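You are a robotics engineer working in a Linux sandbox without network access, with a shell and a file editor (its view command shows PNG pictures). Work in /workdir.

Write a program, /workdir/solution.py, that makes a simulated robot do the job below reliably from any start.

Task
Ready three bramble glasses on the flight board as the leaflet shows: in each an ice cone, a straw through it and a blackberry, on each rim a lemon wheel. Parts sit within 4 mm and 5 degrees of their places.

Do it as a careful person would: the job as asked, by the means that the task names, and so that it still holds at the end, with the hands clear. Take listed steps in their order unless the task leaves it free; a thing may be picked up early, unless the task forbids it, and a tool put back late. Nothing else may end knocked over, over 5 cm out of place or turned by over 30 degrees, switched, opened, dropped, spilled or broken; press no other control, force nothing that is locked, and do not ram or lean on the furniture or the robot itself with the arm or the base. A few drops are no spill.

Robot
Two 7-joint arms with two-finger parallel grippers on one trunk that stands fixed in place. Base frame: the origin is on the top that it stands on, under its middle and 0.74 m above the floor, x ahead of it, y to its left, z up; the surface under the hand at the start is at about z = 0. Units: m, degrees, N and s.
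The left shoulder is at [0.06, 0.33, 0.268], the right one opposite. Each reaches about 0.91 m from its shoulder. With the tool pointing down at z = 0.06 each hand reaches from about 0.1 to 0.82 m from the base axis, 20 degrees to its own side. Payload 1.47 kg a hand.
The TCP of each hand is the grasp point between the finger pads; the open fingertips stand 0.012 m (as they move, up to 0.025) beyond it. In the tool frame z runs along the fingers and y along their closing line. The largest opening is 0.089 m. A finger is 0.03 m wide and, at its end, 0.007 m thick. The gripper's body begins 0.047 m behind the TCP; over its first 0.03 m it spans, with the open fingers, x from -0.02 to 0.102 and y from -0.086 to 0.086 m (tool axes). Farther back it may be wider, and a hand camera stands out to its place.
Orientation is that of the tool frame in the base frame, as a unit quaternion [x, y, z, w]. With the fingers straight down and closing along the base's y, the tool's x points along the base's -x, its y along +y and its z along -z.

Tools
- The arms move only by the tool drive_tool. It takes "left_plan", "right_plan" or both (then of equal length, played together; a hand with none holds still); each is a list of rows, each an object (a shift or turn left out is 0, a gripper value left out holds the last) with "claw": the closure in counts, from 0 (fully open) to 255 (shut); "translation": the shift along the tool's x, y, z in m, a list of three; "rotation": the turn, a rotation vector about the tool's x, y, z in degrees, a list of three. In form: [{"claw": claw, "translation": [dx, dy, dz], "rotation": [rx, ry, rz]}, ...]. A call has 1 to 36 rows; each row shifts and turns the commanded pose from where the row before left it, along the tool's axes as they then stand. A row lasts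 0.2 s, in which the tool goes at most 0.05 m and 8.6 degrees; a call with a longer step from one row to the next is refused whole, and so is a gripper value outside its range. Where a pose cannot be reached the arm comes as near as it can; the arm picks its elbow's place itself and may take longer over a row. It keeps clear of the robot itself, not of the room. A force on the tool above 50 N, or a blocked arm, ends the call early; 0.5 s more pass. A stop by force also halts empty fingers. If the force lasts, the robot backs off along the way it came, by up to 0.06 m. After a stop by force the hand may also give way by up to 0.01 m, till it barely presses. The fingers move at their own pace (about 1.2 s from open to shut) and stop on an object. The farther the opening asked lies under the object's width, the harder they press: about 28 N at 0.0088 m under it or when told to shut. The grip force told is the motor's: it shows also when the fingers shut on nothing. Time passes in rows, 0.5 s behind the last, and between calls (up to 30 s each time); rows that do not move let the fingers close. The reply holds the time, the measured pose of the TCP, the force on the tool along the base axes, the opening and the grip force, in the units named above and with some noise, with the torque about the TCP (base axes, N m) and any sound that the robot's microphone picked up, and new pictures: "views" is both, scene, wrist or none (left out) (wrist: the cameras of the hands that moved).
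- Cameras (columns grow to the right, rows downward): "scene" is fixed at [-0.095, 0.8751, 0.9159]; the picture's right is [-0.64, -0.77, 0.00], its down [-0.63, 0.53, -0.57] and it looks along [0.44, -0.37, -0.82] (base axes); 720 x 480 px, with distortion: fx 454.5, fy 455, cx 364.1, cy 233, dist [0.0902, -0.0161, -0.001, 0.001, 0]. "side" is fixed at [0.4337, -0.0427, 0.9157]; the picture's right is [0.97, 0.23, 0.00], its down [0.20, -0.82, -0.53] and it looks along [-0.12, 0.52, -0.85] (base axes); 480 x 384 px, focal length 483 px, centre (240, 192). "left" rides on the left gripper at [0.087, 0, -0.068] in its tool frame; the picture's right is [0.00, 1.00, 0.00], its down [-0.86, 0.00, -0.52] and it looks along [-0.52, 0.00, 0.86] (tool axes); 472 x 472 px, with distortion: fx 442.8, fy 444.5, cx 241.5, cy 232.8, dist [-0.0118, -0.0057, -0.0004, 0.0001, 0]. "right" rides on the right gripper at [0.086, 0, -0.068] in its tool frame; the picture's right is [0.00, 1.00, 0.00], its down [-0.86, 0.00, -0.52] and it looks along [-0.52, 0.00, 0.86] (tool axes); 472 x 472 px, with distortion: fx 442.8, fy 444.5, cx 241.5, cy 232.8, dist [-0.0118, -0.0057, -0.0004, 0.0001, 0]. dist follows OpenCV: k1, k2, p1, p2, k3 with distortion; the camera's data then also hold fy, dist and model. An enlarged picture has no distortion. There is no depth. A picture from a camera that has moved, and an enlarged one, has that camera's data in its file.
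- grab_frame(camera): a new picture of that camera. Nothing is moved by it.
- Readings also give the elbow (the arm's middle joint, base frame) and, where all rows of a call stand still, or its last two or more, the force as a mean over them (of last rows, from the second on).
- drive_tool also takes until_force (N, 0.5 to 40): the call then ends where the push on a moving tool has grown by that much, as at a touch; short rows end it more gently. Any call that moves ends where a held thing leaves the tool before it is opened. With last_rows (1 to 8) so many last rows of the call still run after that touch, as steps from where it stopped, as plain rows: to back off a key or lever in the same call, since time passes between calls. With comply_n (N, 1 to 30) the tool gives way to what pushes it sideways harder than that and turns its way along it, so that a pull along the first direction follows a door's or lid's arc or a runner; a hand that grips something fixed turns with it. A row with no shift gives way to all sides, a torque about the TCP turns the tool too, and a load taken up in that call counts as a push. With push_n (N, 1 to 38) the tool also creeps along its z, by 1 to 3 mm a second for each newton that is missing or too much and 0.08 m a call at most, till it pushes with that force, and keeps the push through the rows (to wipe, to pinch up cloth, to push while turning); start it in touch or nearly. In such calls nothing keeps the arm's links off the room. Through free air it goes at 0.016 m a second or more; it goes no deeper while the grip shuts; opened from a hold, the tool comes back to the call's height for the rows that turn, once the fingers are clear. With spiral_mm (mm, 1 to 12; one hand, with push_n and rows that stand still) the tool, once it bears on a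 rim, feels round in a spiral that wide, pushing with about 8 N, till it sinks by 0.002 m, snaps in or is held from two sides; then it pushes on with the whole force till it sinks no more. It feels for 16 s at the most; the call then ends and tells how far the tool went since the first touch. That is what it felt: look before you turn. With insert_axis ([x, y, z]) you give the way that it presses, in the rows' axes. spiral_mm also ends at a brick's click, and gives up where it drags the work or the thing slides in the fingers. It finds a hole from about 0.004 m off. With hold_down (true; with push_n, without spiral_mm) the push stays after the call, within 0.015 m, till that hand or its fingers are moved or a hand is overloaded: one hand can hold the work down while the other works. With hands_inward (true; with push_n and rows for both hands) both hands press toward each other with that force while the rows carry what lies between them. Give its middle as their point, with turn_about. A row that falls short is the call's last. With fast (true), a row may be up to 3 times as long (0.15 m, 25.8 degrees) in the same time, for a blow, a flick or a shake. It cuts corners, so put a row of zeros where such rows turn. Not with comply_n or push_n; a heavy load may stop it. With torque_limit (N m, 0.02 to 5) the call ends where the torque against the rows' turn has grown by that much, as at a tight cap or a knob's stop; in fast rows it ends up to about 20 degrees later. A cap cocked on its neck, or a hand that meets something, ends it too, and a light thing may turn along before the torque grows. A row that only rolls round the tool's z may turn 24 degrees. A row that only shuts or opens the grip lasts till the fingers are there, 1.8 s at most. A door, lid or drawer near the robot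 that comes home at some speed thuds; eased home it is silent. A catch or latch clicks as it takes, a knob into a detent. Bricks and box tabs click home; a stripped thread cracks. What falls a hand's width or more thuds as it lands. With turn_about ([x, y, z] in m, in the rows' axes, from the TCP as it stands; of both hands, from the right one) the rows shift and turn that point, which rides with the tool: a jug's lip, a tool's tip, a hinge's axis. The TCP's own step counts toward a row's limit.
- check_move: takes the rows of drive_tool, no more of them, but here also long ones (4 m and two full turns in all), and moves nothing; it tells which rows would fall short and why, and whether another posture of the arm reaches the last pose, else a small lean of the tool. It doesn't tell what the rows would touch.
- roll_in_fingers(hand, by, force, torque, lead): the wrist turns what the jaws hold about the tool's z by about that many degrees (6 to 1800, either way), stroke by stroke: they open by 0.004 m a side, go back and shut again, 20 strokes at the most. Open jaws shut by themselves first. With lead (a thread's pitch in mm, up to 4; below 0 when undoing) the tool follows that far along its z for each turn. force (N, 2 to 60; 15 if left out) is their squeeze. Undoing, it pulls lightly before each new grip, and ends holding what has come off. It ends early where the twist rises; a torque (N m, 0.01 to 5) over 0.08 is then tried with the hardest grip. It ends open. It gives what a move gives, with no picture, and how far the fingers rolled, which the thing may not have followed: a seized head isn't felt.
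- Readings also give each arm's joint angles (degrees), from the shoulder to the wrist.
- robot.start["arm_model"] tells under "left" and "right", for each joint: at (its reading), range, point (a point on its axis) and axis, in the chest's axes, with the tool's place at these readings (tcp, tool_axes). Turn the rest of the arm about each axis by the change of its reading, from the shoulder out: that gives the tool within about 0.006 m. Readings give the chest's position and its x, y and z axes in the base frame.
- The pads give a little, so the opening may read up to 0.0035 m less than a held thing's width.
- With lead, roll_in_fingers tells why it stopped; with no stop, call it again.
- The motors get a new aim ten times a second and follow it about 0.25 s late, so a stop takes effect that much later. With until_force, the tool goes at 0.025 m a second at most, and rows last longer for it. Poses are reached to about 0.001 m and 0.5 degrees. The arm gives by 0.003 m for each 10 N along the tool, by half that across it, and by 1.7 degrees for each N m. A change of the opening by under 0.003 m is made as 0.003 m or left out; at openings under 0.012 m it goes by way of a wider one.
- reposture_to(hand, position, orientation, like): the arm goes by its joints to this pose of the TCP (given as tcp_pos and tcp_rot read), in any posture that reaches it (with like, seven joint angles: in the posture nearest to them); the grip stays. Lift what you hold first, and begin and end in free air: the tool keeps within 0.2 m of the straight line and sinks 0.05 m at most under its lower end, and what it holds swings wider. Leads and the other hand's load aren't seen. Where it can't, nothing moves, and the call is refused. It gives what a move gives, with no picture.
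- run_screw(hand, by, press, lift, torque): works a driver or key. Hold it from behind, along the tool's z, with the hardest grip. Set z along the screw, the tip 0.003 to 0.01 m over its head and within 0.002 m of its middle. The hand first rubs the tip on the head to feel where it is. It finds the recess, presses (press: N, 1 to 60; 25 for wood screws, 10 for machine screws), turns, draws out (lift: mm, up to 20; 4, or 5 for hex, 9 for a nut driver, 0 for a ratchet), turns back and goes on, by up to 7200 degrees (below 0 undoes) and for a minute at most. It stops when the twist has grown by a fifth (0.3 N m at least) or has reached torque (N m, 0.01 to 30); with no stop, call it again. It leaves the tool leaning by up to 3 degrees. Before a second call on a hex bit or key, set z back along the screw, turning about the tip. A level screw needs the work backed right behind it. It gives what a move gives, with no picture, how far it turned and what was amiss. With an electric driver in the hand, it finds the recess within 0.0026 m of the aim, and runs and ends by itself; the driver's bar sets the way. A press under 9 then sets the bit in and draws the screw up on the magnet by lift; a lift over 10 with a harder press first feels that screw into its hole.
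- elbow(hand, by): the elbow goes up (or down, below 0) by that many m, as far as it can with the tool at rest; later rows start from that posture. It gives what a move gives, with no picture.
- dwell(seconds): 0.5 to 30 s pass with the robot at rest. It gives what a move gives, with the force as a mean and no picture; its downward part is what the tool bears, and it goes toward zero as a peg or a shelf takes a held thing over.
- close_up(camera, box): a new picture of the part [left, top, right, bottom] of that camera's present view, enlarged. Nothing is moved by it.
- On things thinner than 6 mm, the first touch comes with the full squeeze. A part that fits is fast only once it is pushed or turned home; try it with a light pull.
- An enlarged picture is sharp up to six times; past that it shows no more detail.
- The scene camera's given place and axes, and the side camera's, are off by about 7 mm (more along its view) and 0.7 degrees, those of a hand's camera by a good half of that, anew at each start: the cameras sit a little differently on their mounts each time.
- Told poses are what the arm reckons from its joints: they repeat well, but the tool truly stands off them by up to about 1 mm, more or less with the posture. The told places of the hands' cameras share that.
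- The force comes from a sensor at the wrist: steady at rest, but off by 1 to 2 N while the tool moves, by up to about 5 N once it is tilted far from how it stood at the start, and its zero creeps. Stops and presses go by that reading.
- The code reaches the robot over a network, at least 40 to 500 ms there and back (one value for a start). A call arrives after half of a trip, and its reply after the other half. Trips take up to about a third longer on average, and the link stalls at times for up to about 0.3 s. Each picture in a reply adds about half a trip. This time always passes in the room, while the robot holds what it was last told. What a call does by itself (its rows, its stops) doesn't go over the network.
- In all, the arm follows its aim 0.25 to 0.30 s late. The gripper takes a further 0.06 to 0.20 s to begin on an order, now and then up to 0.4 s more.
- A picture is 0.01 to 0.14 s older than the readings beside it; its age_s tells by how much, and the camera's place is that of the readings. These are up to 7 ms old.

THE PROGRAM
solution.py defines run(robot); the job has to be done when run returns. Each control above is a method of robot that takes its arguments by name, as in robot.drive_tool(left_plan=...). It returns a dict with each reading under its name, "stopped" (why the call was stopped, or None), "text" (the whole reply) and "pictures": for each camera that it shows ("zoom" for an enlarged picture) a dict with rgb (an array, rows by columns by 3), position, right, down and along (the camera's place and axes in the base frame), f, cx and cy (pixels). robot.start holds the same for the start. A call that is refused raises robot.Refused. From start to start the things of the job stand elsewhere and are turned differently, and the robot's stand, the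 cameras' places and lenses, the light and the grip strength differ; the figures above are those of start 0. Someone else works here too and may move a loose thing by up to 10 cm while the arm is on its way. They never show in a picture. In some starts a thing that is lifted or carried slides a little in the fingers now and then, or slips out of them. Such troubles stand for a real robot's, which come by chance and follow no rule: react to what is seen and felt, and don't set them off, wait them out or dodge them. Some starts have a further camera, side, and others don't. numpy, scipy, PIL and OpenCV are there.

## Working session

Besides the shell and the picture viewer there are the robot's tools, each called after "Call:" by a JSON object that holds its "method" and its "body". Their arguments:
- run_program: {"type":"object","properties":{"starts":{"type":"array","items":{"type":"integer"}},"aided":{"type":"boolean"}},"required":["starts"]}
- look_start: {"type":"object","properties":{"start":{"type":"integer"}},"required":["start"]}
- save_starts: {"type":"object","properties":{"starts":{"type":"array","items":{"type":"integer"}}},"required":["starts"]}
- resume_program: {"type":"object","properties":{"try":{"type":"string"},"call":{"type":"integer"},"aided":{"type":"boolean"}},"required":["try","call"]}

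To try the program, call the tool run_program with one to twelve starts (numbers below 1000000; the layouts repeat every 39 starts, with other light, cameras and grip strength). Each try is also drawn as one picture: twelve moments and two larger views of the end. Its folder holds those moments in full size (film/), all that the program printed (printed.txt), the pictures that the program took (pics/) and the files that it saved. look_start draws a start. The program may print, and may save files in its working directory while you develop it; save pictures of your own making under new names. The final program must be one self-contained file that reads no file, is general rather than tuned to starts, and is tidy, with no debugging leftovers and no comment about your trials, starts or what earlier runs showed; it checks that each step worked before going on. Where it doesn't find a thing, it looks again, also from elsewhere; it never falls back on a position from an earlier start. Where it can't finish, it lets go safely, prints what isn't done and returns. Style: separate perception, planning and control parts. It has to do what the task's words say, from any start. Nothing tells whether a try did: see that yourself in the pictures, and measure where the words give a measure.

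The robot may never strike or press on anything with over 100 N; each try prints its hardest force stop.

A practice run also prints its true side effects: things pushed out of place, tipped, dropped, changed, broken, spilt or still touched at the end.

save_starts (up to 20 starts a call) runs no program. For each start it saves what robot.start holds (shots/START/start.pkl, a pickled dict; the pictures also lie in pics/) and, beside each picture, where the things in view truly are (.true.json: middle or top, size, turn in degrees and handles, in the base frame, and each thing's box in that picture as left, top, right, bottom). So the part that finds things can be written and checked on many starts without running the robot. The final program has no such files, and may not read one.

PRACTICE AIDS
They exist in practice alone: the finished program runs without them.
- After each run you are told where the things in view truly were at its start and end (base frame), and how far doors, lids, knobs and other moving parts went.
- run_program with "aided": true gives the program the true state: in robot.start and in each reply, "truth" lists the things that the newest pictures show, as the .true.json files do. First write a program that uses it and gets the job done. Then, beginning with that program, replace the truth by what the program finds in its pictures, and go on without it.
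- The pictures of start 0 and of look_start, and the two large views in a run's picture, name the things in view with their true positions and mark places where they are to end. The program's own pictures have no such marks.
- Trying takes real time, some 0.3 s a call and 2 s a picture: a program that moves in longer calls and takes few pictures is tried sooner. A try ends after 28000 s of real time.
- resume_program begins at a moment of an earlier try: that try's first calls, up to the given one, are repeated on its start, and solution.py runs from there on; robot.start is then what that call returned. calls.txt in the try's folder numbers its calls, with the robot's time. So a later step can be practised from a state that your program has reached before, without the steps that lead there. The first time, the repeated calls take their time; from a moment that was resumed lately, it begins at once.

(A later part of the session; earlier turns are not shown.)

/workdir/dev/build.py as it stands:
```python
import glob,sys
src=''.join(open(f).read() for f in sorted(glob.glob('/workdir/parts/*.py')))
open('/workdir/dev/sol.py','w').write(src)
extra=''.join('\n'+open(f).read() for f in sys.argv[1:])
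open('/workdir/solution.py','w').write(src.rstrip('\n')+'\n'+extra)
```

```bash
cd /workdir && python3 dev/build.py dev/debug.py && cp -r parts parts_bak_066 && python3 -c "import ast;ast.parse(open('solution.py').read())" && sed -n 212,440p parts/50_job.py
```

```text
        A flat line of sight tells little of the distance, so a small change of that is not believed."""
        slant = view.slant(part.pose.apply(part.kind.height / 2 * UP))
        if part.kind is GLASS and slant > STEEP_ENOUGH:
            return False
        others = self.scene.hiding(part) + ([self.load] if self.load else [])
        fit = fit_standing(part, [view.among(others)], spread)
        if fit.refutes(part.kind):
            raise Missing(part.kind, part)
        if not fit.confirms(part.kind):
            return False
        if part is self.scene.board:
            self.scene.move_board(fit.pose)
        else:
            shift, toward = fit.pose.pos - part.pos, heading(bearing(view.eye().pos - part.pos))
            doubt = ramp(slant, 0.7, 0.95) * (part.kind is not STRAW and np.linalg.norm(shift) < 0.007)
            part.pose = fit.pose.shifted(-doubt * (shift @ toward) * toward)
        return True

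    def sight_load(self, view):
        """Measures how the held part sits in the fingers now."""
        load = self.load
        load.pose = view.tool @ self.held
        fit = fit_held(load, view.among(self.scene.hiding(load)))
        if fit.confirms(load.kind):
            load.pose, self.held = fit.pose, view.tool.inverse() @ fit.pose
        elif not self.hand.holds(self.grip):
            raise Dropped

    def close(self, grip):
        """Closes the fingers; tells whether they hold something of the right width."""
        if grip.asks:
            self.hand.close_on(grip.asks, grip.squeeze)
        else:
            self.hand.close_gently(*grip.holds, grip.squeeze)
        return self.hand.holds(grip)

    def approach(self, part, stands):
        """Brings the open fingers round the part from the first stand that can be reached; returns that grasp.

        For a lying part they feel for the ground, and come back by as much as they will lengthen in closing."""
        hand, grip = self.hand, grip_of(part)
        hand.set_opening(grip.wide)
        grasp, seen = self.arm.travel(stands).note, part.lying
        for rise in grip.rises:
            self.hover(part.pose @ grasp, rise)
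            seen |= self.sight(part, 0.0015 if seen else 0.003, hand.view())
        if not seen:
            raise Missing(part.kind, part)
        tool = part.pose @ grasp
        self.hover(tool, grip.rises[-1])
        growth = (fingertip_reach(grip.wide) - fingertip_reach(np.mean(grip.holds))) * tool.rot[2, 2]
        if hand.feel_toward(tool.pos - 0.002 * UP * (part.lying and part.kind is STRAW), 3):
            if hand.pos[2] > tool.pos[2] + (0.01 if part.lying else 0.004):
                raise Missing(part.kind, part)
            hand.move(hand.pos + (0.0005 + growth) * UP, speed=0.02)
        return grasp

    def feel_flats(self, cone, space):
        """A cone's flats do not show in pictures, but the jaws close farthest where they lie on two of them."""
        hand, grip, turns, widths = self.hand, GRIPS[CONE], [], []
        grasp = self.approach(cone, plan_feel(cone, space, hand.posture))
        for turn in (np.arange(6) - 2.5) / 6 * CONE_FLAT:
            tool = Pose(cone.pos, rot_z(turn) @ cone.pose.rot) @ grasp
            hand.move(tool.pos, tool.rot)
            if not self.close(grip):
                raise Missing(CONE, cone)
            turns.append(turn + rotvec_of(hand.rot @ tool.rot.T)[2])
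            widths.append(hand.opening + 2 * CONE_TAPER * (hand.pos[2] - tool.pos[2]))
            hand.set_opening(grip.loose)
        flat = flat_of(np.array(turns), np.array(widths), np.arccos(-grasp.rot[2, 2]))
        cone.pose, cone.felt = Pose(cone.pos, rot_z(flat) @ cone.pose.rot), True
        hand.move(hand.pos + grip.rises[0] * UP, (cone.pose @ grasp).rot, 0.1)

    def take(self, part, target, obstacles):
        """Picks the part up in such a way that it can be brought to the target."""
        hand, kind, grip = self.hand, part.kind, grip_of(part)
        spaces = [replace(self.arm.space(), posts=posts) for posts in obstacles]
        if kind is CONE and part.upright and not part.felt:
            self.feel_flats(part, spaces[0])
        self.approach(part, plan_pick(part, target, *spaces, hand.posture))
        if not self.close(grip):
            raise Missing(kind, part)
        pose = part.pose
        if part.upright:
            view = hand.view().among(self.scene.hiding(part))
            fit = fit_gripped(part, view)
            pose = fit.pose if fit.confirms(kind) else pose
            if kind is CONE:
                self.learn_skew(part, view)
        self.scene.forget(part)
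        self.load, self.grip, self.origin, self.held = part, grip, part.pose, hand.pose.inverse() @ pose
        hand.move(hand.pos + grip.rises[0] * UP, speed=0.1)
        self.sight_load(hand.view())

    def put(self, station):
        """Puts the load in its place; returns the stand, noted with the tool's pose at the release.

        If the load slips out over that, it may well have fallen into place."""
        part, kind = self.load, self.load.kind
        stands = self.scene.target(kind, station).stands(self.held.inverse())
        stand = self.arm.go_to_best(stands, self.grip.loose, station.receivers(kind), part)

        def place():
            return min(self.scene.target(kind, station).poses(), key=lambda pose: np.linalg.norm(pose.rot - stand.note.rot))

        with suppress(Dropped):
            self.insert(station.base(kind), lambda: self.scene.target(kind, station).release(place(), self.held.inverse()))
        part.pose, station.parts[kind] = place(), part
        return replace(stand, note=self.let_go(self.grip.loose, 0.07))

    def insert(self, base, goal):
        """Brings the load down into or onto its base. `goal` gives the tool's pose there, by the newest measures."""
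        hand, kind, descents = self.hand, self.load.kind, self.grip.descents
        for trial in (0, 0.0015, -0.0015):
            view = hand.view()
            self.sight_load(view)
            self.sight(base, 0.0025, view)
            self.hover(goal(), descents[-1])
            view = hand.view()
            self.sight_load(view)
            if kind is not GLASS:
                self.sight(base, 0.001, view)
            if self.lower(goal().shifted(trial * grip_axes(view.tool)[0])):
                return
            hand.move(at_height(hand.pos, goal().pos[2] + descents[0]), speed=0.1)
        raise Setback(f"a {kind.name} does not go into its place")

    def lower(self, tool):
        """Lowers the load from just over its place till it rests; tells whether it has gone all the way."""
        hand, kind = self.hand, self.load.kind
        self.hover(tool, GRIPS[kind].descents[-1])
        if kind is GLASS:
            return self.seat_glass(tool)
        if kind is BERRY:
            hand.feel_toward(tool.pos + 0.001 * UP, 3, 0.015)
            if hand.pos[2] < tool.pos[2] + 0.004:
                hand.settle_finely(tool.pos, tool.rot, tool.rot[:, 1])
            return hand.pos[2] < tool.pos[2] + 0.004
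        if not hand.feel_toward(tool.pos - 0.006 * UP, 3, 0.015) and kind is CONE:
            return False
        if kind is CONE and hand.pos[2] < tool.pos[2] + 0.006:
            hand.settle_at(at_height(tool.pos, hand.pos[2] + 0.0003), tool.rot, 0.02)
        return hand.pos[2] < tool.pos[2] + 0.006

    def seat_glass(self, tool):
        """A carried glass hangs a little askew, so its foot may land on the seat's edge; then it is moved off that."""
        hand, aim, (along, across) = self.hand, tool.pos, grip_axes(tool)
        seated, step = aim[2] + 0.004, 0.0
        for _ in range(9):
            if not hand.feel_toward(aim - 0.006 * UP, 3, 0.015):
                break
            if hand.pos[2] < seated:
                return True
            seated = max(seated, hand.pos[2] - 0.005)
            side = hand.bearing_side(hand.pos[2] - BOARD_TOP)
            step = -np.sign(side @ along) * (0.0025 if step * (side @ along) <= 0 else 0.0014)
            aim = aim + step * along - 0.0008 * (side @ across) * across
            hand.move(at_height(aim, hand.pos[2]), speed=0.02)
        return False

    def let_go(self, opening, rise):
        """Opens the fingers and draws back; returns the tool's pose at the release."""
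        self.hand.set_opening(opening)
        self.load, released = None, self.hand.pose
        self.hand.move(released.pos + rise * UP, speed=0.1)
        return released

    def set_down(self, spots):
        """Stands the load on one of the spots, where it counts as stock again."""
        hand, part, grip = self.hand, self.load, self.grip
        part.pose = hand.pose @ self.held
        pose = self.arm.go_to_best(spots.stands(self.held.inverse()), grip.loose, load=part).note
        self.sight_load(hand.view())
        tool = pose @ self.held.inverse()
        self.hover(tool, grip.rises[-1])
        hand.feel_toward(tool.pos - 0.0015 * UP, 3)
        part.pose = pose
        self.scene.stock.append(part)
        self.let_go(grip.loose, grip.rises[0])

    def put_back(self):
        """Sets the load down where it came from, or else on the bare table."""
        try:
            self.set_down(Spots(self.load.kind, [self.origin]))
        except NoWay:
            self.set_down(self.scene.clearing(self.load))

    def abandon(self):
        """The last resort: lowers the load till it touches something, and lets go."""
        self.hand.feel_toward(at_height(self.hand.pos, 0.025), 3)
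        self.let_go(self.grip.wide, 0.1)

    def shift_glass(self, shift, earlier):
        """Takes a seated glass again just as it was let go from the earlier stand, and moves it by `shift`."""
        hand, grip, tool = self.hand, GRIPS[GLASS], earlier.note
        self.arm.travel([earlier])
        self.hover(tool, grip.rises[-1])
        if not hand.feel_toward(tool.pos, 3):
            hand.settle_at(tool.pos, tool.rot, 0.02)
            if self.close(grip):
                with suppress(Dropped):
                    hand.move(tool.pos + 0.0015 * UP, speed=0.02)
                    hand.settle_finely(tool.pos + 0.0015 * UP + shift, tool.rot, unit(shift))
                    hand.feel_toward(hand.pos - 0.004 * UP, 3, 0.015)
        return replace(earlier, note=self.let_go(grip.loose, 0.07))

    def shift_cone(self, station, shift, earlier=None):
        """Pinches a cone's top with the jaws' middle off by `shift`, so that they draw it there; returns the stand.

        The arm repeats itself better than the camera measures, so a shift can go on from an earlier one's stand."""
        hand, cone = self.hand, station.parts[CONE]
        hand.set_opening(CONE_TIP.wide + 2 * np.linalg.norm(shift))
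        if earlier:
            stand, tool = self.arm.travel([earlier]), earlier.note.shifted(shift)
            self.hover(tool, CONE_TIP.rises[-1])
        else:
            close_by = [part for part in station.parts.values() if part.kind is not STRAW]
            stand = self.arm.go_to_best(cone_tip_stands(cone, bearing(shift)), without=close_by)
            grasp = standing(cone.pos).inverse() @ Pose(stand.path[-1], stand.rot)
            self.hover(standing(cone.pos) @ grasp, CONE_TIP.rises[-1])
            view, glass = hand.view(), station.parts[GLASS]
            if not self.sight(cone, 0.001, view):       # the straw hides it; so it is reckoned from the glass
                before = glass.pos
                self.sight(glass, 0.001, view)
                cone.pose = cone.pose.shifted(glass.pos - before)
            tool = standing(cone.pos + shift - self.skew * stand.rot[:, 1]) @ grasp
        if not hand.feel_toward(tool.pos, 3):
            hand.settle_finely(tool.pos, tool.rot, tool.rot[:, 1])
            tool = Pose(hand.pos, tool.rot)
```

Call:
{"method": "run_program", "body": {"starts": [16,18,19,20,21,23], "aided": true}}

```text
start 16: the program ran to its end; ended at 1837 s after 1290 calls; force stops 0; side effects: none; picture: runs/066_start16/film.png
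truly, at the start (base frame, m): flight board middle [0.298, 0.126, 0.009], turned 85.0 degrees; serving glass middle [0.14, 0.454, 0.048], turned 129.0 degrees; ice cone middle [0.264, -0.131, 0.054], turned -89.0 degrees; purple straw middle [0.199, -0.235, 0.088], turned -100.0 degrees; garnish blackberry middle [0.45, 0.084, 0.013], turned -3.0 degrees; lemon wheel middle [0.466, 0.279, 0.032], turned -12.0 degrees; serving glass middle [0.466, 0.368, 0.048], turned 87.0 degrees; ice cone middle [0.354, -0.128, 0.054], turned -19.0 degrees; purple straw middle [0.243, -0.243, 0.088], turned -100.0 degrees; garnish blackberry middle [0.455, 0.039, 0.013], turned 6.0 degrees; lemon wheel middle [0.457, 0.235, 0.032], turned -12.0 degrees; serving glass middle [0.384, 0.532, 0.048], turned -168.0 degrees; ice cone middle [0.444, -0.126, 0.054], turned 51.0 degrees; purple straw middle [0.288, -0.251, 0.088], turned -100.0 degrees; garnish blackberry middle [0.461, -0.007, 0.013], turned 15.0 degrees; lemon wheel middle [0.448, 0.191, 0.032], turned -12.0 degrees
truly, at the end (base frame, m): flight board middle [0.298, 0.126, 0.009], turned 85.0 degrees; serving glass middle [0.297, 0.127, 0.059], turned 22.0 degrees; ice cone middle [0.296, 0.127, 0.076], turned -79.0 degrees; purple straw middle [0.295, 0.128, 0.106], turned -64.0 degrees; garnish blackberry middle [0.285, 0.251, 0.086], turned 56.0 degrees; lemon wheel middle [0.307, -0.016, 0.105], turned -61.0 degrees; serving glass middle [0.307, 0.236, 0.059], turned 68.0 degrees; ice cone middle [0.306, 0.236, 0.076], turned 41.0 degrees; purple straw middle [0.305, 0.236, 0.106], turned -42.0 degrees; garnish blackberry middle [0.275, 0.142, 0.087], turned 56.0 degrees; lemon wheel middle [0.316, 0.093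, 0.105], turned -61.0 degrees; serving glass middle [0.288, 0.018, 0.059], turned 111.0 degrees; ice cone middle [0.288, 0.018, 0.076], turned 70.0 degrees; purple straw middle [0.288, 0.019, 0.106], turned -89.0 degrees; garnish blackberry middle [0.264, 0.031, 0.082], turned 54.0 degrees; lemon wheel middle [0.327, 0.202, 0.105], turned -60.0 degrees
Not done: the blackberry of seat 3 is not seen to be in its place.

start 18: the program ran to its end; ended at 1767 s after 1325 calls; force stops 0; side effects: none; picture: runs/066_start18/film.png
truly, at the start (base frame, m): flight board middle [0.232, 0.288, 0.009], turned -87.0 degrees; serving glass middle [0.135, 0.528, 0.048], turned -61.0 degrees; ice cone middle [0.242, 0.016, 0.054], turned -83.0 degrees; purple straw middle [0.219, -0.086, 0.088], turned -92.0 degrees; garnish blackberry middle [0.428, 0.238, 0.013], turned -32.0 degrees; lemon wheel middle [0.365, 0.477, 0.032], turned 4.0 degrees; serving glass middle [0.38, 0.576, 0.048], turned 35.0 degrees; ice cone middle [0.331, 0.028, 0.054], turned -13.0 degrees; purple straw middle [0.263, -0.088, 0.088], turned -92.0 degrees; garnish blackberry middle [0.411, 0.196, 0.013], turned -23.0 degrees; lemon wheel middle [0.369, 0.432, 0.032], turned 4.0 degrees; serving glass middle [0.218, 0.651, 0.048], turned -105.0 degrees; ice cone middle [0.421, 0.039, 0.054], turned 57.0 degrees; purple straw middle [0.308, -0.09, 0.088], turned -92.0 degrees; garnish blackberry middle [0.393, 0.153, 0.013], turned -14.0 degrees; lemon wheel middle [0.372, 0.387, 0.032], turned 4.0 degrees
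truly, at the end (base frame, m): flight board middle [0.232, 0.288, 0.009], turned -87.0 degrees; serving glass middle [0.232, 0.287, 0.059], turned -135.0 degrees; ice cone middle [0.233, 0.288, 0.076], turned -72.0 degrees; purple straw middle [0.234, 0.287, 0.106], turned 48.0 degrees; garnish blackberry middle [0.25, 0.386, 0.087], turned 63.0 degrees; lemon wheel middle [0.216, 0.209, 0.105], turned -53.0 degrees; serving glass middle [0.24, 0.178, 0.059], turned -23.0 degrees; ice cone middle [0.227, 0.398, 0.076], turned -11.0 degrees; purple straw middle [0.228, 0.398, 0.106], turned -46.0 degrees; garnish blackberry middle [0.257, 0.276, 0.083], turned 58.0 degrees; lemon wheel middle [0.203, 0.428, 0.105], turned 128.0 degrees; serving glass middle [0.226, 0.398, 0.059], turned 108.0 degrees; ice cone middle [0.241, 0.179, 0.076], turned 19.0 degrees; purple straw middle [0.242, 0.178, 0.106], turned -72.0 degrees; garnish blackberry middle [0.264, 0.167, 0.086], turned 61.0 degrees; lemon wheel middle [0.209, 0.319, 0.105], turned 128.0 degrees
All three glasses are ready.

start 19: the program ran to its end; ended at 1756 s after 1159 calls; force stops 0; side effects: none; picture: runs/066_start19/film.png
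truly, at the start (base frame, m): flight board middle [0.17, 0.548, 0.009], turned 150.0 degrees; serving glass middle [0.278, 0.917, 0.048], turned 103.0 degrees; ice cone middle [0.224, 0.334, 0.054], turned -89.0 degrees; purple straw middle [0.171, 0.17, 0.088], turned -83.0 degrees; garnish blackberry middle [0.428, 0.561, 0.013], turned -15.0 degrees; lemon wheel middle [0.435, 0.745, 0.032], turned -24.0 degrees; serving glass middle [0.267, 0.776, 0.048], turned -97.0 degrees; ice cone middle [0.314, 0.337, 0.054], turned -19.0 degrees; purple straw middle [0.215, 0.176, 0.088], turned -83.0 degrees; garnish blackberry middle [0.423, 0.515, 0.013], turned -6.0 degrees; lemon wheel middle [0.416, 0.704, 0.032], turned -24.0 degrees; serving glass middle [0.46, 0.876, 0.048], turned 31.0 degrees; ice cone middle [0.404, 0.339, 0.054], turned 51.0 degrees; purple straw middle [0.26, 0.181, 0.088], turned -83.0 degrees; garnish blackberry middle [0.419, 0.469, 0.013], turned 3.0 degrees; lemon wheel middle [0.398, 0.663, 0.032], turned -24.0 degrees
truly, at the end (base frame, m): flight board middle [0.17, 0.548, 0.009], turned 150.0 degrees; serving glass middle [0.264, 0.493, 0.059], turned 88.0 degrees; ice cone middle [0.17, 0.549, 0.076], turned -14.0 degrees; purple straw middle [0.077, 0.605, 0.106], turned 12.0 degrees; garnish blackberry middle [0.098, 0.619, 0.085], turned 119.0 degrees; lemon wheel middle [0.038, 0.601, 0.105], turned 4.0 degrees; serving glass middle [0.17, 0.549, 0.059], turned -71.0 degrees; ice cone middle [0.265, 0.494, 0.076], turned -14.0 degrees; purple straw middle [0.171, 0.55, 0.106], turned -30.0 degrees; garnish blackberry middle [0.193, 0.562, 0.085], turned -60.0 degrees; lemon wheel middle [0.225, 0.49, 0.105], turned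 4.0 degrees; serving glass middle [0.076, 0.603, 0.059], turned 63.0 degrees; ice cone middle [0.076, 0.604, 0.076], turned 136.0 degrees; purple straw middle [0.265, 0.495, 0.106], turned -31.0 degrees; garnish blackberry middle [0.287, 0.507, 0.087], turned -58.0 degrees; lemon wheel middle [0.131, 0.546, 0.105], turned 4.0 degrees
All three glasses are ready.

start 20: the program ran to its end; ended at 1358 s after 1096 calls; force stops 0; side effects: none; picture: runs/066_start20/film.png
truly, at the start (base frame, m): flight board middle [0.287, 0.236, 0.009], turned -65.0 degrees; serving glass middle [0.47, 0.644, 0.048], turned 133.0 degrees; ice cone middle [0.265, -0.007, 0.054], turned -94.0 degrees; purple straw middle [0.346, -0.117, 0.088], turned -92.0 degrees; garnish blackberry middle [0.48, 0.209, 0.013], turned -17.0 degrees; lemon wheel middle [0.495, 0.402, 0.032], turned -2.0 degrees; serving glass middle [0.168, 0.477, 0.048], turned 105.0 degrees; ice cone middle [0.355, -0.013, 0.054], turned -24.0 degrees; purple straw middle [0.391, -0.119, 0.088], turned -92.0 degrees; garnish blackberry middle [0.474, 0.163, 0.013], turned -8.0 degrees; lemon wheel middle [0.493, 0.357, 0.032], turned -2.0 degrees; serving glass middle [0.434, 0.515, 0.048], turned -179.0 degrees; ice cone middle [0.444, -0.019, 0.054], turned 46.0 degrees; purple straw middle [0.436, -0.12, 0.088], turned -92.0 degrees; garnish blackberry middle [0.469, 0.118, 0.013], turned 1.0 degrees; lemon wheel middle [0.491, 0.312, 0.032], turned -2.0 degrees
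truly, at the end (base frame, m): flight board middle [0.287, 0.236, 0.009], turned -65.0 degrees; serving glass middle [0.332, 0.136, 0.059], turned 97.0 degrees; ice cone middle [0.239, 0.337, 0.076], turned 40.0 degrees; purple straw middle [0.238, 0.336, 0.106], turned -66.0 degrees; garnish blackberry middle [0.213, 0.338, 0.086], turned -94.0 degrees; lemon wheel middle [0.366, 0.116, 0.105], turned -31.0 degrees; serving glass middle [0.24, 0.336, 0.059], turned 52.0 degrees; ice cone middle [0.285, 0.237, 0.076], turned 11.0 degrees; purple straw middle [0.284, 0.237, 0.106], turned -67.0 degrees; garnish blackberry middle [0.259, 0.238, 0.087], turned -96.0 degrees; lemon wheel middle [0.32, 0.218, 0.105], turned -30.0 degrees; serving glass middle [0.286, 0.237, 0.059], turned -179.0 degrees; ice cone middle [0.332, 0.137, 0.076], turned 42.0 degrees; purple straw middle [0.331, 0.137, 0.106], turned -81.0 degrees; garnish blackberry middle [0.305, 0.137, 0.085], turned -94.0 degrees; lemon wheel middle [0.274, 0.317, 0.105], turned -31.0 degrees
All three glasses are ready.

start 21: the program ran to its end; ended at 1660 s after 1237 calls; force stops 0; side effects: none; picture: runs/066_start21/film.png
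truly, at the start (base frame, m): flight board middle [0.277, 0.046, 0.009], turned -87.0 degrees; serving glass middle [0.12, 0.211, 0.048], turned 116.0 degrees; ice cone middle [0.259, -0.213, 0.054], turned -94.0 degrees; purple straw middle [0.204, -0.359, 0.088], turned -104.0 degrees; garnish blackberry middle [0.434, 0.007, 0.013], turned -16.0 degrees; lemon wheel middle [0.487, 0.189, 0.032], turned 1.0 degrees; serving glass middle [0.373, 0.28, 0.048], turned 163.0 degrees; ice cone middle [0.349, -0.22, 0.054], turned -24.0 degrees; purple straw middle [0.248, -0.37, 0.088], turned -104.0 degrees; garnish blackberry middle [0.43, -0.039, 0.013], turned -7.0 degrees; lemon wheel middle [0.488, 0.144, 0.032], turned 1.0 degrees; serving glass middle [0.422, 0.417, 0.048], turned 147.0 degrees; ice cone middle [0.439, -0.227, 0.054], turned 46.0 degrees; purple straw middle [0.291, -0.381, 0.088], turned -104.0 degrees; garnish blackberry middle [0.425, -0.084, 0.013], turned 2.0 degrees; lemon wheel middle [0.489, 0.099, 0.032], turned 1.0 degrees
truly, at the end (base frame, m): flight board middle [0.276, 0.046, 0.009], turned -87.0 degrees; serving glass middle [0.276, 0.047, 0.059], turned 89.0 degrees; ice cone middle [0.27, 0.155, 0.076], turned -42.0 degrees; purple straw middle [0.271, 0.156, 0.106], turned -86.0 degrees; garnish blackberry middle [0.294, 0.144, 0.084], turned 61.0 degrees; lemon wheel middle [0.259, -0.032, 0.105], turned -54.0 degrees; serving glass middle [0.27, 0.155, 0.059], turned 135.0 degrees; ice cone middle [0.276, 0.047, 0.076], turned -10.0 degrees; purple straw middle [0.277, 0.046, 0.106], turned -57.0 degrees; garnish blackberry middle [0.3, 0.036, 0.086], turned 65.0 degrees; lemon wheel middle [0.246, 0.187, 0.105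], turned 128.0 degrees; serving glass middle [0.283, -0.063, 0.059], turned 104.0 degrees; ice cone middle [0.283, -0.063, 0.076], turned 78.0 degrees; purple straw middle [0.284, -0.063, 0.106], turned -72.0 degrees; garnish blackberry middle [0.307, -0.075, 0.085], turned 67.0 degrees; lemon wheel middle [0.252, 0.077, 0.105], turned -53.0 degrees
All three glasses are ready.

start 23: the program ran to its end; ended at 1558 s after 1241 calls; force stops 0; side effects: none; picture: runs/066_start23/film.png
truly, at the start (base frame, m): flight board middle [0.18, 0.541, 0.009], turned 147.0 degrees; serving glass middle [0.191, 0.782, 0.048], turned -166.0 degrees; ice cone middle [0.249, 0.28, 0.054], turned -86.0 degrees; purple straw middle [0.319, 0.128, 0.088], turned -91.0 degrees; garnish blackberry middle [0.455, 0.503, 0.013], turned -24.0 degrees; lemon wheel middle [0.405, 0.681, 0.032], turned -1.0 degrees; serving glass middle [0.393, 0.794, 0.048], turned -55.0 degrees; ice cone middle [0.339, 0.286, 0.054], turned -16.0 degrees; purple straw middle [0.364, 0.127, 0.088], turned -91.0 degrees; garnish blackberry middle [0.444, 0.458, 0.013], turned -15.0 degrees; lemon wheel middle [0.404, 0.636, 0.032], turned -1.0 degrees; serving glass middle [0.283, 0.91, 0.048], turned 90.0 degrees; ice cone middle [0.429, 0.293, 0.054], turned 54.0 degrees; purple straw middle [0.409, 0.127, 0.088], turned -91.0 degrees; garnish blackberry middle [0.433, 0.414, 0.013], turned -6.0 degrees; lemon wheel middle [0.403, 0.591, 0.032], turned -1.0 degrees
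truly, at the end (base frame, m): flight board middle [0.18, 0.541, 0.009], turned 147.0 degrees; serving glass middle [0.18, 0.541, 0.059], turned -139.0 degrees; ice cone middle [0.181, 0.541, 0.076], turned -16.0 degrees; purple straw middle [0.182, 0.542, 0.106], turned -19.0 degrees; garnish blackberry middle [0.112, 0.613, 0.085], turned -67.0 degrees; lemon wheel middle [0.049, 0.6, 0.105], turned 1.0 degrees; serving glass middle [0.271, 0.482, 0.059], turned -58.0 degrees; ice cone middle [0.272, 0.481, 0.076], turned 42.0 degrees; purple straw middle [0.272, 0.482, 0.106], turned -34.0 degrees; garnish blackberry middle [0.204, 0.554, 0.087], turned -61.0 degrees; lemon wheel middle [0.232, 0.481, 0.105], turned 1.0 degrees; serving glass middle [0.088, 0.6, 0.059], turned 101.0 degrees; ice cone middle [0.088, 0.601, 0.076], turned 133.0 degrees; purple straw middle [0.088, 0.601, 0.106], turned -4.0 degrees; garnish blackberry middle [0.294, 0.494, 0.086], turned -63.0 degrees; lemon wheel middle [0.141, 0.541, 0.105], turned 1.0 degrees
All three glasses are ready.
```

```bash
cd /workdir && dev/l.sh 066 && for s in 16 18 19 20 21 23; do grep FINAL runs/066_start$s/log.txt | grep -E "berry"; done
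```

```text
## 066_start16
75 glass 1: redo[1.3 -0.3 0.3] 0 redo[-0.1 -0.4 0.7] 0 redo[0. -0.1 0.2] 0
163 glass 0: redo[1.1 -1.5 0.2] 0 redo[-0.1 1.2 0.2] 0 redo[-0.8 -0.1 0.3] 0
263 glass -1: redo[1.7 -0.5 0.5] 0 redo[-0.7 0.9 0.5] 0 redo[1.2 0.2 0.6] 0
643 straw 0: redo[0.6 1. -0.6] 0 ice cone [-0.4 -0.4 0.1] 0
979 blackberry 0: <991 bring a blackberry n/f> <997 TRUE blackberry ['[285 251 86] 19', '[455 39 13] 0', '[461 -7 13] 0', '[452 77 13] 0']>
1272 review: redo[-1.1 -0.4 0.1] 0 straw [0.1 1.2 -0.5] 0 lemon wheel [-0.3 0.4 0.2] 1 redo[0.8 0.1 0.] 0 straw [0.7 1. -0.8] 1 lemon wheel [0.1 0.5 -0.] 0 <1290 UNDONE ['the blackberry of seat 3 is not seen to be in its p>
end t=1836 cpu 83
FINAL straw [-3 0 0] 0 [-3 2 0] 0 [0 3 0] 0
FINAL blackberry [0 0 1] 19/-0 [0 1 2] 18/-0 [-2 0 -3] 30/-2
## 066_start18
79 glass 0: redo[-0.1 -0.4 0.1] 0
121 glass 1: <132 bring a glass n/f> <142 TRUE glass ['[232 287 59] 0', '[380 576 48] 0', '[218 651 48] 0', '[462 582 48] 0']> redo[0. 0.5 0.2] 0 redo[-0.1 0.6 0.3] 0
204 glass -1: redo[0.8 -1.2 0.3] 0 redo[0. -1.2 0.6] 0 redo[0.4 -0.4 0.5] 0
312 ice cone 0: <364 DROPPED drive_tool stopped in row 6 (left hand): the held t > <364 bring Dropped a part has slipped out of the fingers> <378 TRUE ice cone ['[247 18 54] 0', '[331 28 54] 0', '[421 39 54] 0']>
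599 straw 0: redo[0.3 -1. -0.2] 0 ice cone [0.5 -0.4 0.6] 0 redo[1. -0.9 -0.4] 0 ice cone [-0.2 0.1 -0.1] 0
724 straw -1: redo[1.9 -0.5 -0.7] 1 ice cone [-0.2 -0.1 -0.1] 0
1298 review: redo[1.1 0.1 -0.3] 0 straw [1.3 -0.4 -0.8] 0 lemon wheel [0.7 -1. 0.2] 1 redo[1.5 0.3 -0.2] 0 straw [2.1 0.9 -0.8] 2 lemon wheel [0.3 -1.1 0.6] 0
end t=1766 cpu 104
FINAL straw [4 0 0] 0 [2 -1 0] 0 [2 0 0] 0
## 066_start19
64 glass 0: <82 DROPPED drive_tool stopped in row 6 (left hand): the held t > <82 bring Dropped a part has slipped out of the fingers> <97 TRUE glass ['[278 917 48] 0', '[271 777 48] 0', '[460 876 48] 0']> redo[-0.7 0.4 -1.1] 0
139 glass -1: redo[-0.4 0.7 -1.2] 0 redo[-0.4 1. -1.2] 0
201 glass 1: redo[0.6 0.7 -1.1] 0
553 straw -1: redo[-0.2 -0.4 -0.8] 0 ice cone [-0.1 -0.4 -1.2] 0
620 straw 1: redo[0. -0.4 -0.9] 1 ice cone [-0.1 -0.2 -1.1] 0
807 blackberry 0: redo[0.4 0.6 -0.9] 0 blackberry [0.3 -0.7 -0.8] 15
1143 review: redo[1. 0.4 -0.9] 0 straw [0.6 0.1 -0.7] 1 lemon wheel [0.1 -0.3 -0.7] 1 redo[0.4 0.7 -0.7] 0 straw [0.8 -0.1 -0.7] 1 lemon wheel [1. 0.1 -0.5] 0
end t=1755 cpu 85
## 066_start20
70 glass 1: redo[-0.2 0.3 0.2] 0
114 glass 0: redo[-0.4 1.1 0.3] 0
156 glass -1: redo[0. -0.4 0.5] 0 redo[-0. -0.4 -0.] 0
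440 straw 1: redo[0.3 -0.3 -0.2] 0 ice cone [-0.4 -0.1 0.1] 0
498 straw 0: redo[-0.4 0.1 -0.3] 0 ice cone [-0.3 0.2 0.] 0
952 blackberry -1: redo[-0.4 0.7 -0.2] 0 blackberry [0.5 -0.7 -0.2] 30
1078 review: redo[-0.9 0.4 -0.1] 0 straw [-1.3 -0.1 -0.2] 0 lemon wheel [-0.1 0.7 0.2] 0 redo[-0.5 0.7 -0.] 0 straw [-1.5 -0.3 -0.1] 0 lemon wheel [-0.4 0.1 0.1] 1
end t=1358 cpu 78
## 066_start21
82 glass 1: redo[1.2 -0. 0.4] 0 redo[1.2 0.3 0.3] 0 redo[-0. -1. 0.9] 0
184 glass 0: redo[-0.3 -0.3 0.5] 0
227 glass -1: redo[0.2 0.1 0.9] 0 redo[0.3 0.1 0.5] 0
515 straw 1: redo[-0.1 0.8 -0.4] 0 ice cone [0.7 -0.2 0.7] 0 redo[-0.1 0.6 -0.2] 0 ice cone [0.2 0.1 -0.3] 0
610 straw 0: redo[0.4 -0.4 -0.3] 0 ice cone [0.5 0.1 -0.4] 0
675 straw -1: redo[-1.7 -0. -0.3] 1 ice cone [-0.2 0.3 -0.1] 0
858 blackberry 1: redo[0.2 -0.4 -0.1] 0 blackberry [-0.8 -0.5 -1.8] 15
1107 blackberry -1: redo[0.4 -0.2 0.] 0 blackberry [-0.8 -0.4 -0.] 15
1217 review: redo[0.6 0.1 -0.2] 0 straw [0.9 -0.6 -0.3] 0 lemon wheel [0.4 -0.6 -0.2] 1 redo[0.4 -0.3 -0.2] 0 straw [0.4 -0.1 -0.3] 0 lemon wheel [-0.1 -0.5 -0.1] 1
end t=1659 cpu 87
## 066_start23
70 glass 0: redo[-0.3 0.4 -0.1] 0 redo[-0.4 0.4 -0.] 0
135 glass -1: redo[0.2 1.2 0.1] 0 redo[-0.2 0.9 0.3] 0 redo[-0.3 0.9 -0.1] 0
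216 glass 1: redo[-0.2 -0. -0.6] 0
330 ice cone -1: <375 bring a ice cone n/f> <381 TRUE ice cone ['[182 542 76] 0', '[339 286 54] 0', '[429 293 54] 0', '[244 280 54] 0']>
607 straw 1: redo[-0.9 -1. -0.4] 0 ice cone [0.1 0.2 -0.7] 0
1074 blackberry 1: redo[0.3 0.5 -0.4] 0 blackberry [0.1 -0.2 -0.8] 15
1223 review: redo[0.8 -0.2 -0.6] 0 straw [0.5 0.9 -0.4] 0 lemon wheel [0.7 -0.2 -0.3] 1 redo[0.2 0.6 -0.5] 0 straw [0.4 -1.4 -0.8] 1 lemon wheel [0.1 0.7 -0.5] 1
end t=1557 cpu 73
1290 FINAL blackberry   [0 0 1] 19/-0 [0 1 2] 18/-0 [-2  0 -3] 30/-2
1325 FINAL blackberry   [2 0 1] 24/-3 [ 1  0 -2] 33/-6 [-1  0  2] 18/-1
1159 FINAL blackberry   [-1  0  2] 18/1 [0 0 0] 18/-1 [0 2 0] 32/-2
1096 FINAL blackberry   [-1  1  1] 37/-1 [-1  0  2] 21/-3 [-2 -1  0] 19/-1
1236 FINAL blackberry   [1 0 0] 26/3 [0 2 1] 19/1 [-1  0 -1] 22/-3
1241 FINAL blackberry   [-2  0  1] 18/-1 [0 0 2] 18/1 [ 0 -1  0] 31/-5
```

```bash
cd /workdir && cat parts/35_handling.py
```

```text
@dataclass(frozen=True)
class Grip:
    """How the fingers take a kind of part."""
    height: float       # of the point that the pads cover, in the part's frame
    bite: float         # how far the fingertips reach past that point
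    wide: float         # the opening on the way in
    asks: tuple         # the openings to ask for, one after the other, till the squeeze is enough
    squeeze: float      # in N
    holds: tuple        # the least and the greatest opening at which the fingers rest on the part
    loose: float        # the opening that lets go
    rises: tuple        # over the pick, from where the hand looks at the part: first and last
    descents: tuple     # over the place, likewise
    leans: tuple        # in degrees, the preferred one first
    aside: float = 0.0  # leaning fingers shift by this times the lean's sine, to keep their lower corners high


GRIPS = {
    GLASS: Grip(0.032, 0.012, FULL_OPENING, (0.07,), 10, (0.075, 0.084), FULL_OPENING, (0.11, 0.04), (0.11, 0.015),
                (0, -15, -30, 15, -42, 30)),
    CONE: Grip(0.040, 0.013, 0.05, (0.0,), 10, (0.022, 0.036), 0.036, (0.11, 0.035), (0.1, 0.012),
               (0, -15, 15, -30, 30)),
    STRAW: Grip(0.065, 0.015, 0.026, (0.0052, 0.0045, 0.0045, 0.0045), 2, (0.005, 0.0075), 0.016, (0.085, 0.04),
                (0.135, 0.108), (0, 15, -15)),
    WHEEL: Grip(0.0055, 0.0, 0.024, (0.007,) + (0.0063,) * 6, 1.2, (0.0064, 0.009), 0.014, (0.09, 0.028), (0.06, 0.028),
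                (0, -15, 15, -30, 30, 45, -45)),
    BERRY: Grip(0.0, 0.004, 0.036, (), 0.72, (0.0165, 0.0229), 0.026, (0.09, 0.028), (0.06, 0.012),
                (0, -15, 15, -30, 30, 45, -45), aside=0.014),
}
LYING_GRIPS = {
    **GRIPS,
    GLASS: replace(GRIPS[GLASS], height=0.026, bite=0.006, holds=(0.073, 0.084), leans=(40, 30, -55, -70)),
    CONE: replace(GRIPS[CONE], height=0.025, bite=0.008, wide=0.06, holds=(0.022, 0.044), loose=0.052,
                  leans=(40, 30, -55, -70)),
    STRAW: replace(GRIPS[STRAW], height=0.06, bite=0.012, leans=(0, -15, 15, -35, -50, -60, -70, 30, 45, -90, 90, -110)),
    WHEEL: Grip(0.0, 0.0015, 0.0575, (), 1.0, (0.039, 0.0445), 0.052, (0.09, 0.028), (), (35, 40, 30), aside=-0.0223),
}   # a lying wheel is taken by its rind, between the fingers' lower corners
WHEEL_ROLLS = np.radians(sorted(range(-165, 181, 15), key=abs))
CONE_TIP = Grip(0.046, 0.0015, 0.029, (0.018,), 5, (0.02, 0.027), 0.029, (0.085, 0.015), (), (0, -15, 15, -30, 30, -45, 45))


def grip_of(part):
    return (LYING_GRIPS if part.lying else GRIPS)[part.kind]


def grasp_of(grip, turn, lean):
    """The tool's pose in the part's frame."""
    rot = tool_axes(turn, lean)
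    offset = [-grip.aside * np.sin(lean), 0, grip.bite - fingertip_reach(np.mean(grip.holds))]
    return Pose(grip.height * UP + rot @ offset, rot)


def like_turns(kind):
    """Turns about its own z after which a part of this kind is the same as before."""
    step = {WHEEL: np.pi, BERRY: np.pi, CONE: CONE_FLAT}.get(kind, np.radians(15))
    return step * np.arange(round(2 * np.pi / step))


@dataclass
class Target:
    """Where a part is to go: in the glass with this axis, the leaflet's long axis lying at the bearing `yaw`."""
    kind: Kind
    axis: np.ndarray
    yaw: float

    def poses(self):
        """A berry slides to the middle of the cone's flat that it falls on, so one flat is to face its place."""
        kind, direction = self.kind, self.yaw + (BERRY if self.kind is CONE else self.kind).bearing
        pos = at_height(self.axis, kind.final_height) + kind.offset * heading(direction)
        if kind is BERRY:
            return [Pose(pos, rot_z(direction + turn) @ rot_x(roll))       # it rolls as it falls, so any roll will do
                    for roll in np.radians([0, -15, 15, -30, 30, -45, 45, -60, 60]) for turn in (np.pi / 2, -np.pi / 2)]
        return [standing(pos, direction + turn) for turn in like_turns(kind)]

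    def release(self, pose, grasp):
        """The tool's pose at which the part is let go.

        The fingers do not fit between cone and glass: they come as low as they can, and a berry drops the last bit."""
        tool = pose @ grasp
        if self.kind is not BERRY:
            return tool
        grip, margin = GRIPS[BERRY], 0.0018
        outline = ([(x, 0) for x in np.linspace(-0.015, 0.015, 13)]
                   + [(x, back) for x in (-0.015, 0.015) for back in np.linspace(0, 0.02, 11)])
        points = tool.apply([[x, side * y, fingertip_reach(grip.holds[1]) - back] for x, back in outline
                             for y in (grip.holds[1] / 2 - 0.001, grip.loose / 2 + 0.008) for side in (-1, 1)])
        radii = np.linalg.norm((points - self.axis)[:, :2], axis=1)
        flank = np.interp(radii - margin, [CONE_TOP_RADIUS, CONE_FOOT_RADIUS], CONE.final_height + CONE_SOLID[[-1, 0], 2])
        floor = np.where(radii > RIM_RADIUS - LIP_RADIUS - margin, RIM_HEIGHT + margin, flank)
        return tool.shifted((floor - points[:, 2]).max() * UP)

    def stands(self, grasp):
        stands = []
        for pose in self.poses():
            if (pose @ grasp).rot[2, 2] < (-0.3 if self.kind is STRAW else -0.6):
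                tool = self.release(pose, grasp)
                drop = tool.pos[2] - (pose @ grasp).pos[2]
                cost = 200 * max(drop - 0.025, 0) + 4 * max(tool.rot[2, 0] - 0.1, 0) * (self.kind is STRAW)
                stands.append(Stand(tool.rot, [tool.pos + GRIPS[self.kind].descents[0] * UP, tool.pos], cost, note=pose))
        return stands


@dataclass
class Spots:
    """Poses in which a part may be set down for the time being; the more upright, the better."""
    kind: Kind
    poses: list

    def stands(self, grasp):
        tools = [pose @ grasp for pose in self.poses]
        return [Stand(tool.rot, [tool.pos + GRIPS[self.kind].rises[0] * UP, tool.pos], 2 * pose.tilt, note=pose)
                for pose, tool in zip(self.poses, tools) if tool.rot[2, 2] < -0.3 and abs(tool.rot[2, 1]) < 0.2]


def upright_grasps(part, in_passing=False):
    """For each lean of the fingers, the grasps that the part's symmetry allows.

    A berry is taken by its ends; if it is only to be set down elsewhere, any way will do."""
    grip, turns = GRIPS[part.kind], like_turns(part.kind) + np.pi / 2 * (part.kind is BERRY)
    leans = grip.leans
    if part.kind is BERRY and in_passing:
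        turns, leans = like_turns(GLASS), leans + (60, -60)
    return [[grasp_of(grip, turn, lean) for turn in turns] for lean in np.radians(leans)]


def fallen_grasps(part):
    """Grasps from the side of the part's top, with the closing line level and the fingertips just clear of the ground.

    A wheel can be gripped from any side, and then be rolled upright step by step.
    A straw that is gripped squarely can only be laid elsewhere, and is taken near its middle for that."""
    kind, grip, grasps = part.kind, grip_of(part), []
    ground = part.pose.apply(SOLIDS[kind])[:, 2].min() + 0.0008
    corners = [[x, 0, fingertip_reach(np.mean(grip.holds))] for x in (-0.015, 0.015)]
    if kind is WHEEL:
        rolls, leans, turn = WHEEL_ROLLS, grip.leans if part.lying else [0], np.pi / 2 * part.lying
    else:
        rolls, leans, turn = [0.0], grip.leans, bearing(part.pose.rot[2])
    for roll, lean, side in product(rolls, np.radians(leans), (0, np.pi)):
        how = replace(grip, height=0.015) if abs(lean) > 1.3 else grip
        tool = Pose(part.pos, part.pose.rot @ rot_y(roll)) @ grasp_of(how, turn + side, lean)
        if tool.rot[2, 2] < -0.45 and (abs(tool.rot[2, 1]) < 0.15 or not part.lying):
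            grasps.append([part.pose.inverse() @ tool.shifted(max(ground - tool.apply(corners)[:, 2].min(), 0) * UP)])
    return grasps


def pick_stands(part, grasps):
    tools = [part.pose @ grasp for grasp in grasps]
    return [Stand(tool.rot, [tool.pos + GRIPS[part.kind].rises[0] * UP, tool.pos], note=grasp)
            for grasp, tool in zip(grasps, tools)]


def plan_pick(part, target, pick_space, place_space, now):
    """Stands to take the part from, such that it can be brought to the target afterwards; the best first.

    After a miss, another one comes first."""
    grip, options = grip_of(part), []
    choices = upright_grasps(part, isinstance(target, Spots)) if part.upright else fallen_grasps(part)
    for rank, grasps in enumerate(choices):
        penalty = 0.2 * rank
        if len(options) > part.misses and options[0].cost < penalty + 1.2:
            break
        picks = best_stands(pick_space, pick_stands(part, grasps), hand_balls(grip.wide), now)
        if not picks:
            continue
        places = best_stands(place_space, target.stands(picks[0].note), hand_balls(grip.loose), picks[0].posture, count=1)
        options += [replace(pick, cost=pick.cost + place.cost + penalty) for pick in picks for place in places]
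        options.sort(key=lambda stand: stand.cost)
    first = part.misses % max(len(options), 1)
    return options[first:] + options[:first]


def plan_feel(cone, space, now):
    """Stands from which the hand can grip a cone and turn to and fro round it; the more upright, the better it feels."""
    balls = hand_balls(GRIPS[CONE].wide)
    balls = np.vstack([np.c_[balls[:, :3] @ rot_z(turn * CONE_FLAT), balls[:, 3]] for turn in (-0.4, 0.4)])
    stands = [replace(stand, cost=10 * stand.note.rot[2, 0] ** 2)
              for grasps in upright_grasps(cone) for stand in pick_stands(cone, grasps)]
    return best_stands(space, stands, balls, now)


def cone_tip_stands(cone, direction):
    """Stands to pinch a cone's top from, round its straw, with the jaws closing along this bearing."""
    frame, stands = standing(at_height(cone.pos, CONE.final_height), direction), []
    for turn in (np.pi / 2, -np.pi / 2):
        for rank, lean in enumerate(np.radians(CONE_TIP.leans)):
            tool = frame @ grasp_of(CONE_TIP, turn, lean)
            stands.append(Stand(tool.rot, [tool.pos + CONE_TIP.rises[0] * UP, tool.pos], cost=0.3 * rank))
    return stands


def plan_parking(space, now, busy):
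    """Stands that keep an arm high, near its shoulder, and as far as can be from the space over the busy places."""
    side, hand, outward = space.side, hand_balls(FULL_OPENING), np.sign(SHOULDER[space.side][1])
    q = np.concatenate([postures(side, SHOULDER[side] + radius * heading(angle) + rise * UP, tool_axes(angle + turn))[::3]
                        for angle in outward * np.radians([75, 50, 25, 10, 0]) for radius in (0.3, 0.24)
                        for rise in (0.1, 0.2) for turn in np.arange(4) * np.pi / 2])
    gap = space.gap(q, hand)
    q, gap = q[gap > 0], gap[gap > 0]
    centres, radii = arm_balls(side, q, hand)
    leeway = np.mean([np.minimum(post_gaps(centres, radii, np.array([[*place[:2], 0, 0.55]])), 0.3) for place in busy], 0)
    cost = awkwardness(side, q, now) + tightness(gap) - 15 * leeway
    return [Stand(None, [], posture=q[k]) for k in np.argsort(cost)[:40:5]]


def look_stands(point, distances, slants, turns, toward=None):
    """Stands from which the camera looks at the point, standing off the vertical by `slants` toward `turns`."""
    stands = []
    for rank, distance in enumerate(distances):
        for slant in slants:
            for turn in turns:
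                rot = tool_axes(turn, slant - CAMERA_SLANT)
                along = rot @ [-np.sin(CAMERA_SLANT), 0, np.cos(CAMERA_SLANT)]
                place = point - distance * along - rot @ CAMERA_IN_TOOL
                cost = 0.5 * rank + 2 * abs(slant - slants[0]) + (0 if toward is None else 2 - 2 * np.cos(turn - toward))
                stands.append(Stand(rot, [place], cost))
    return stands
```

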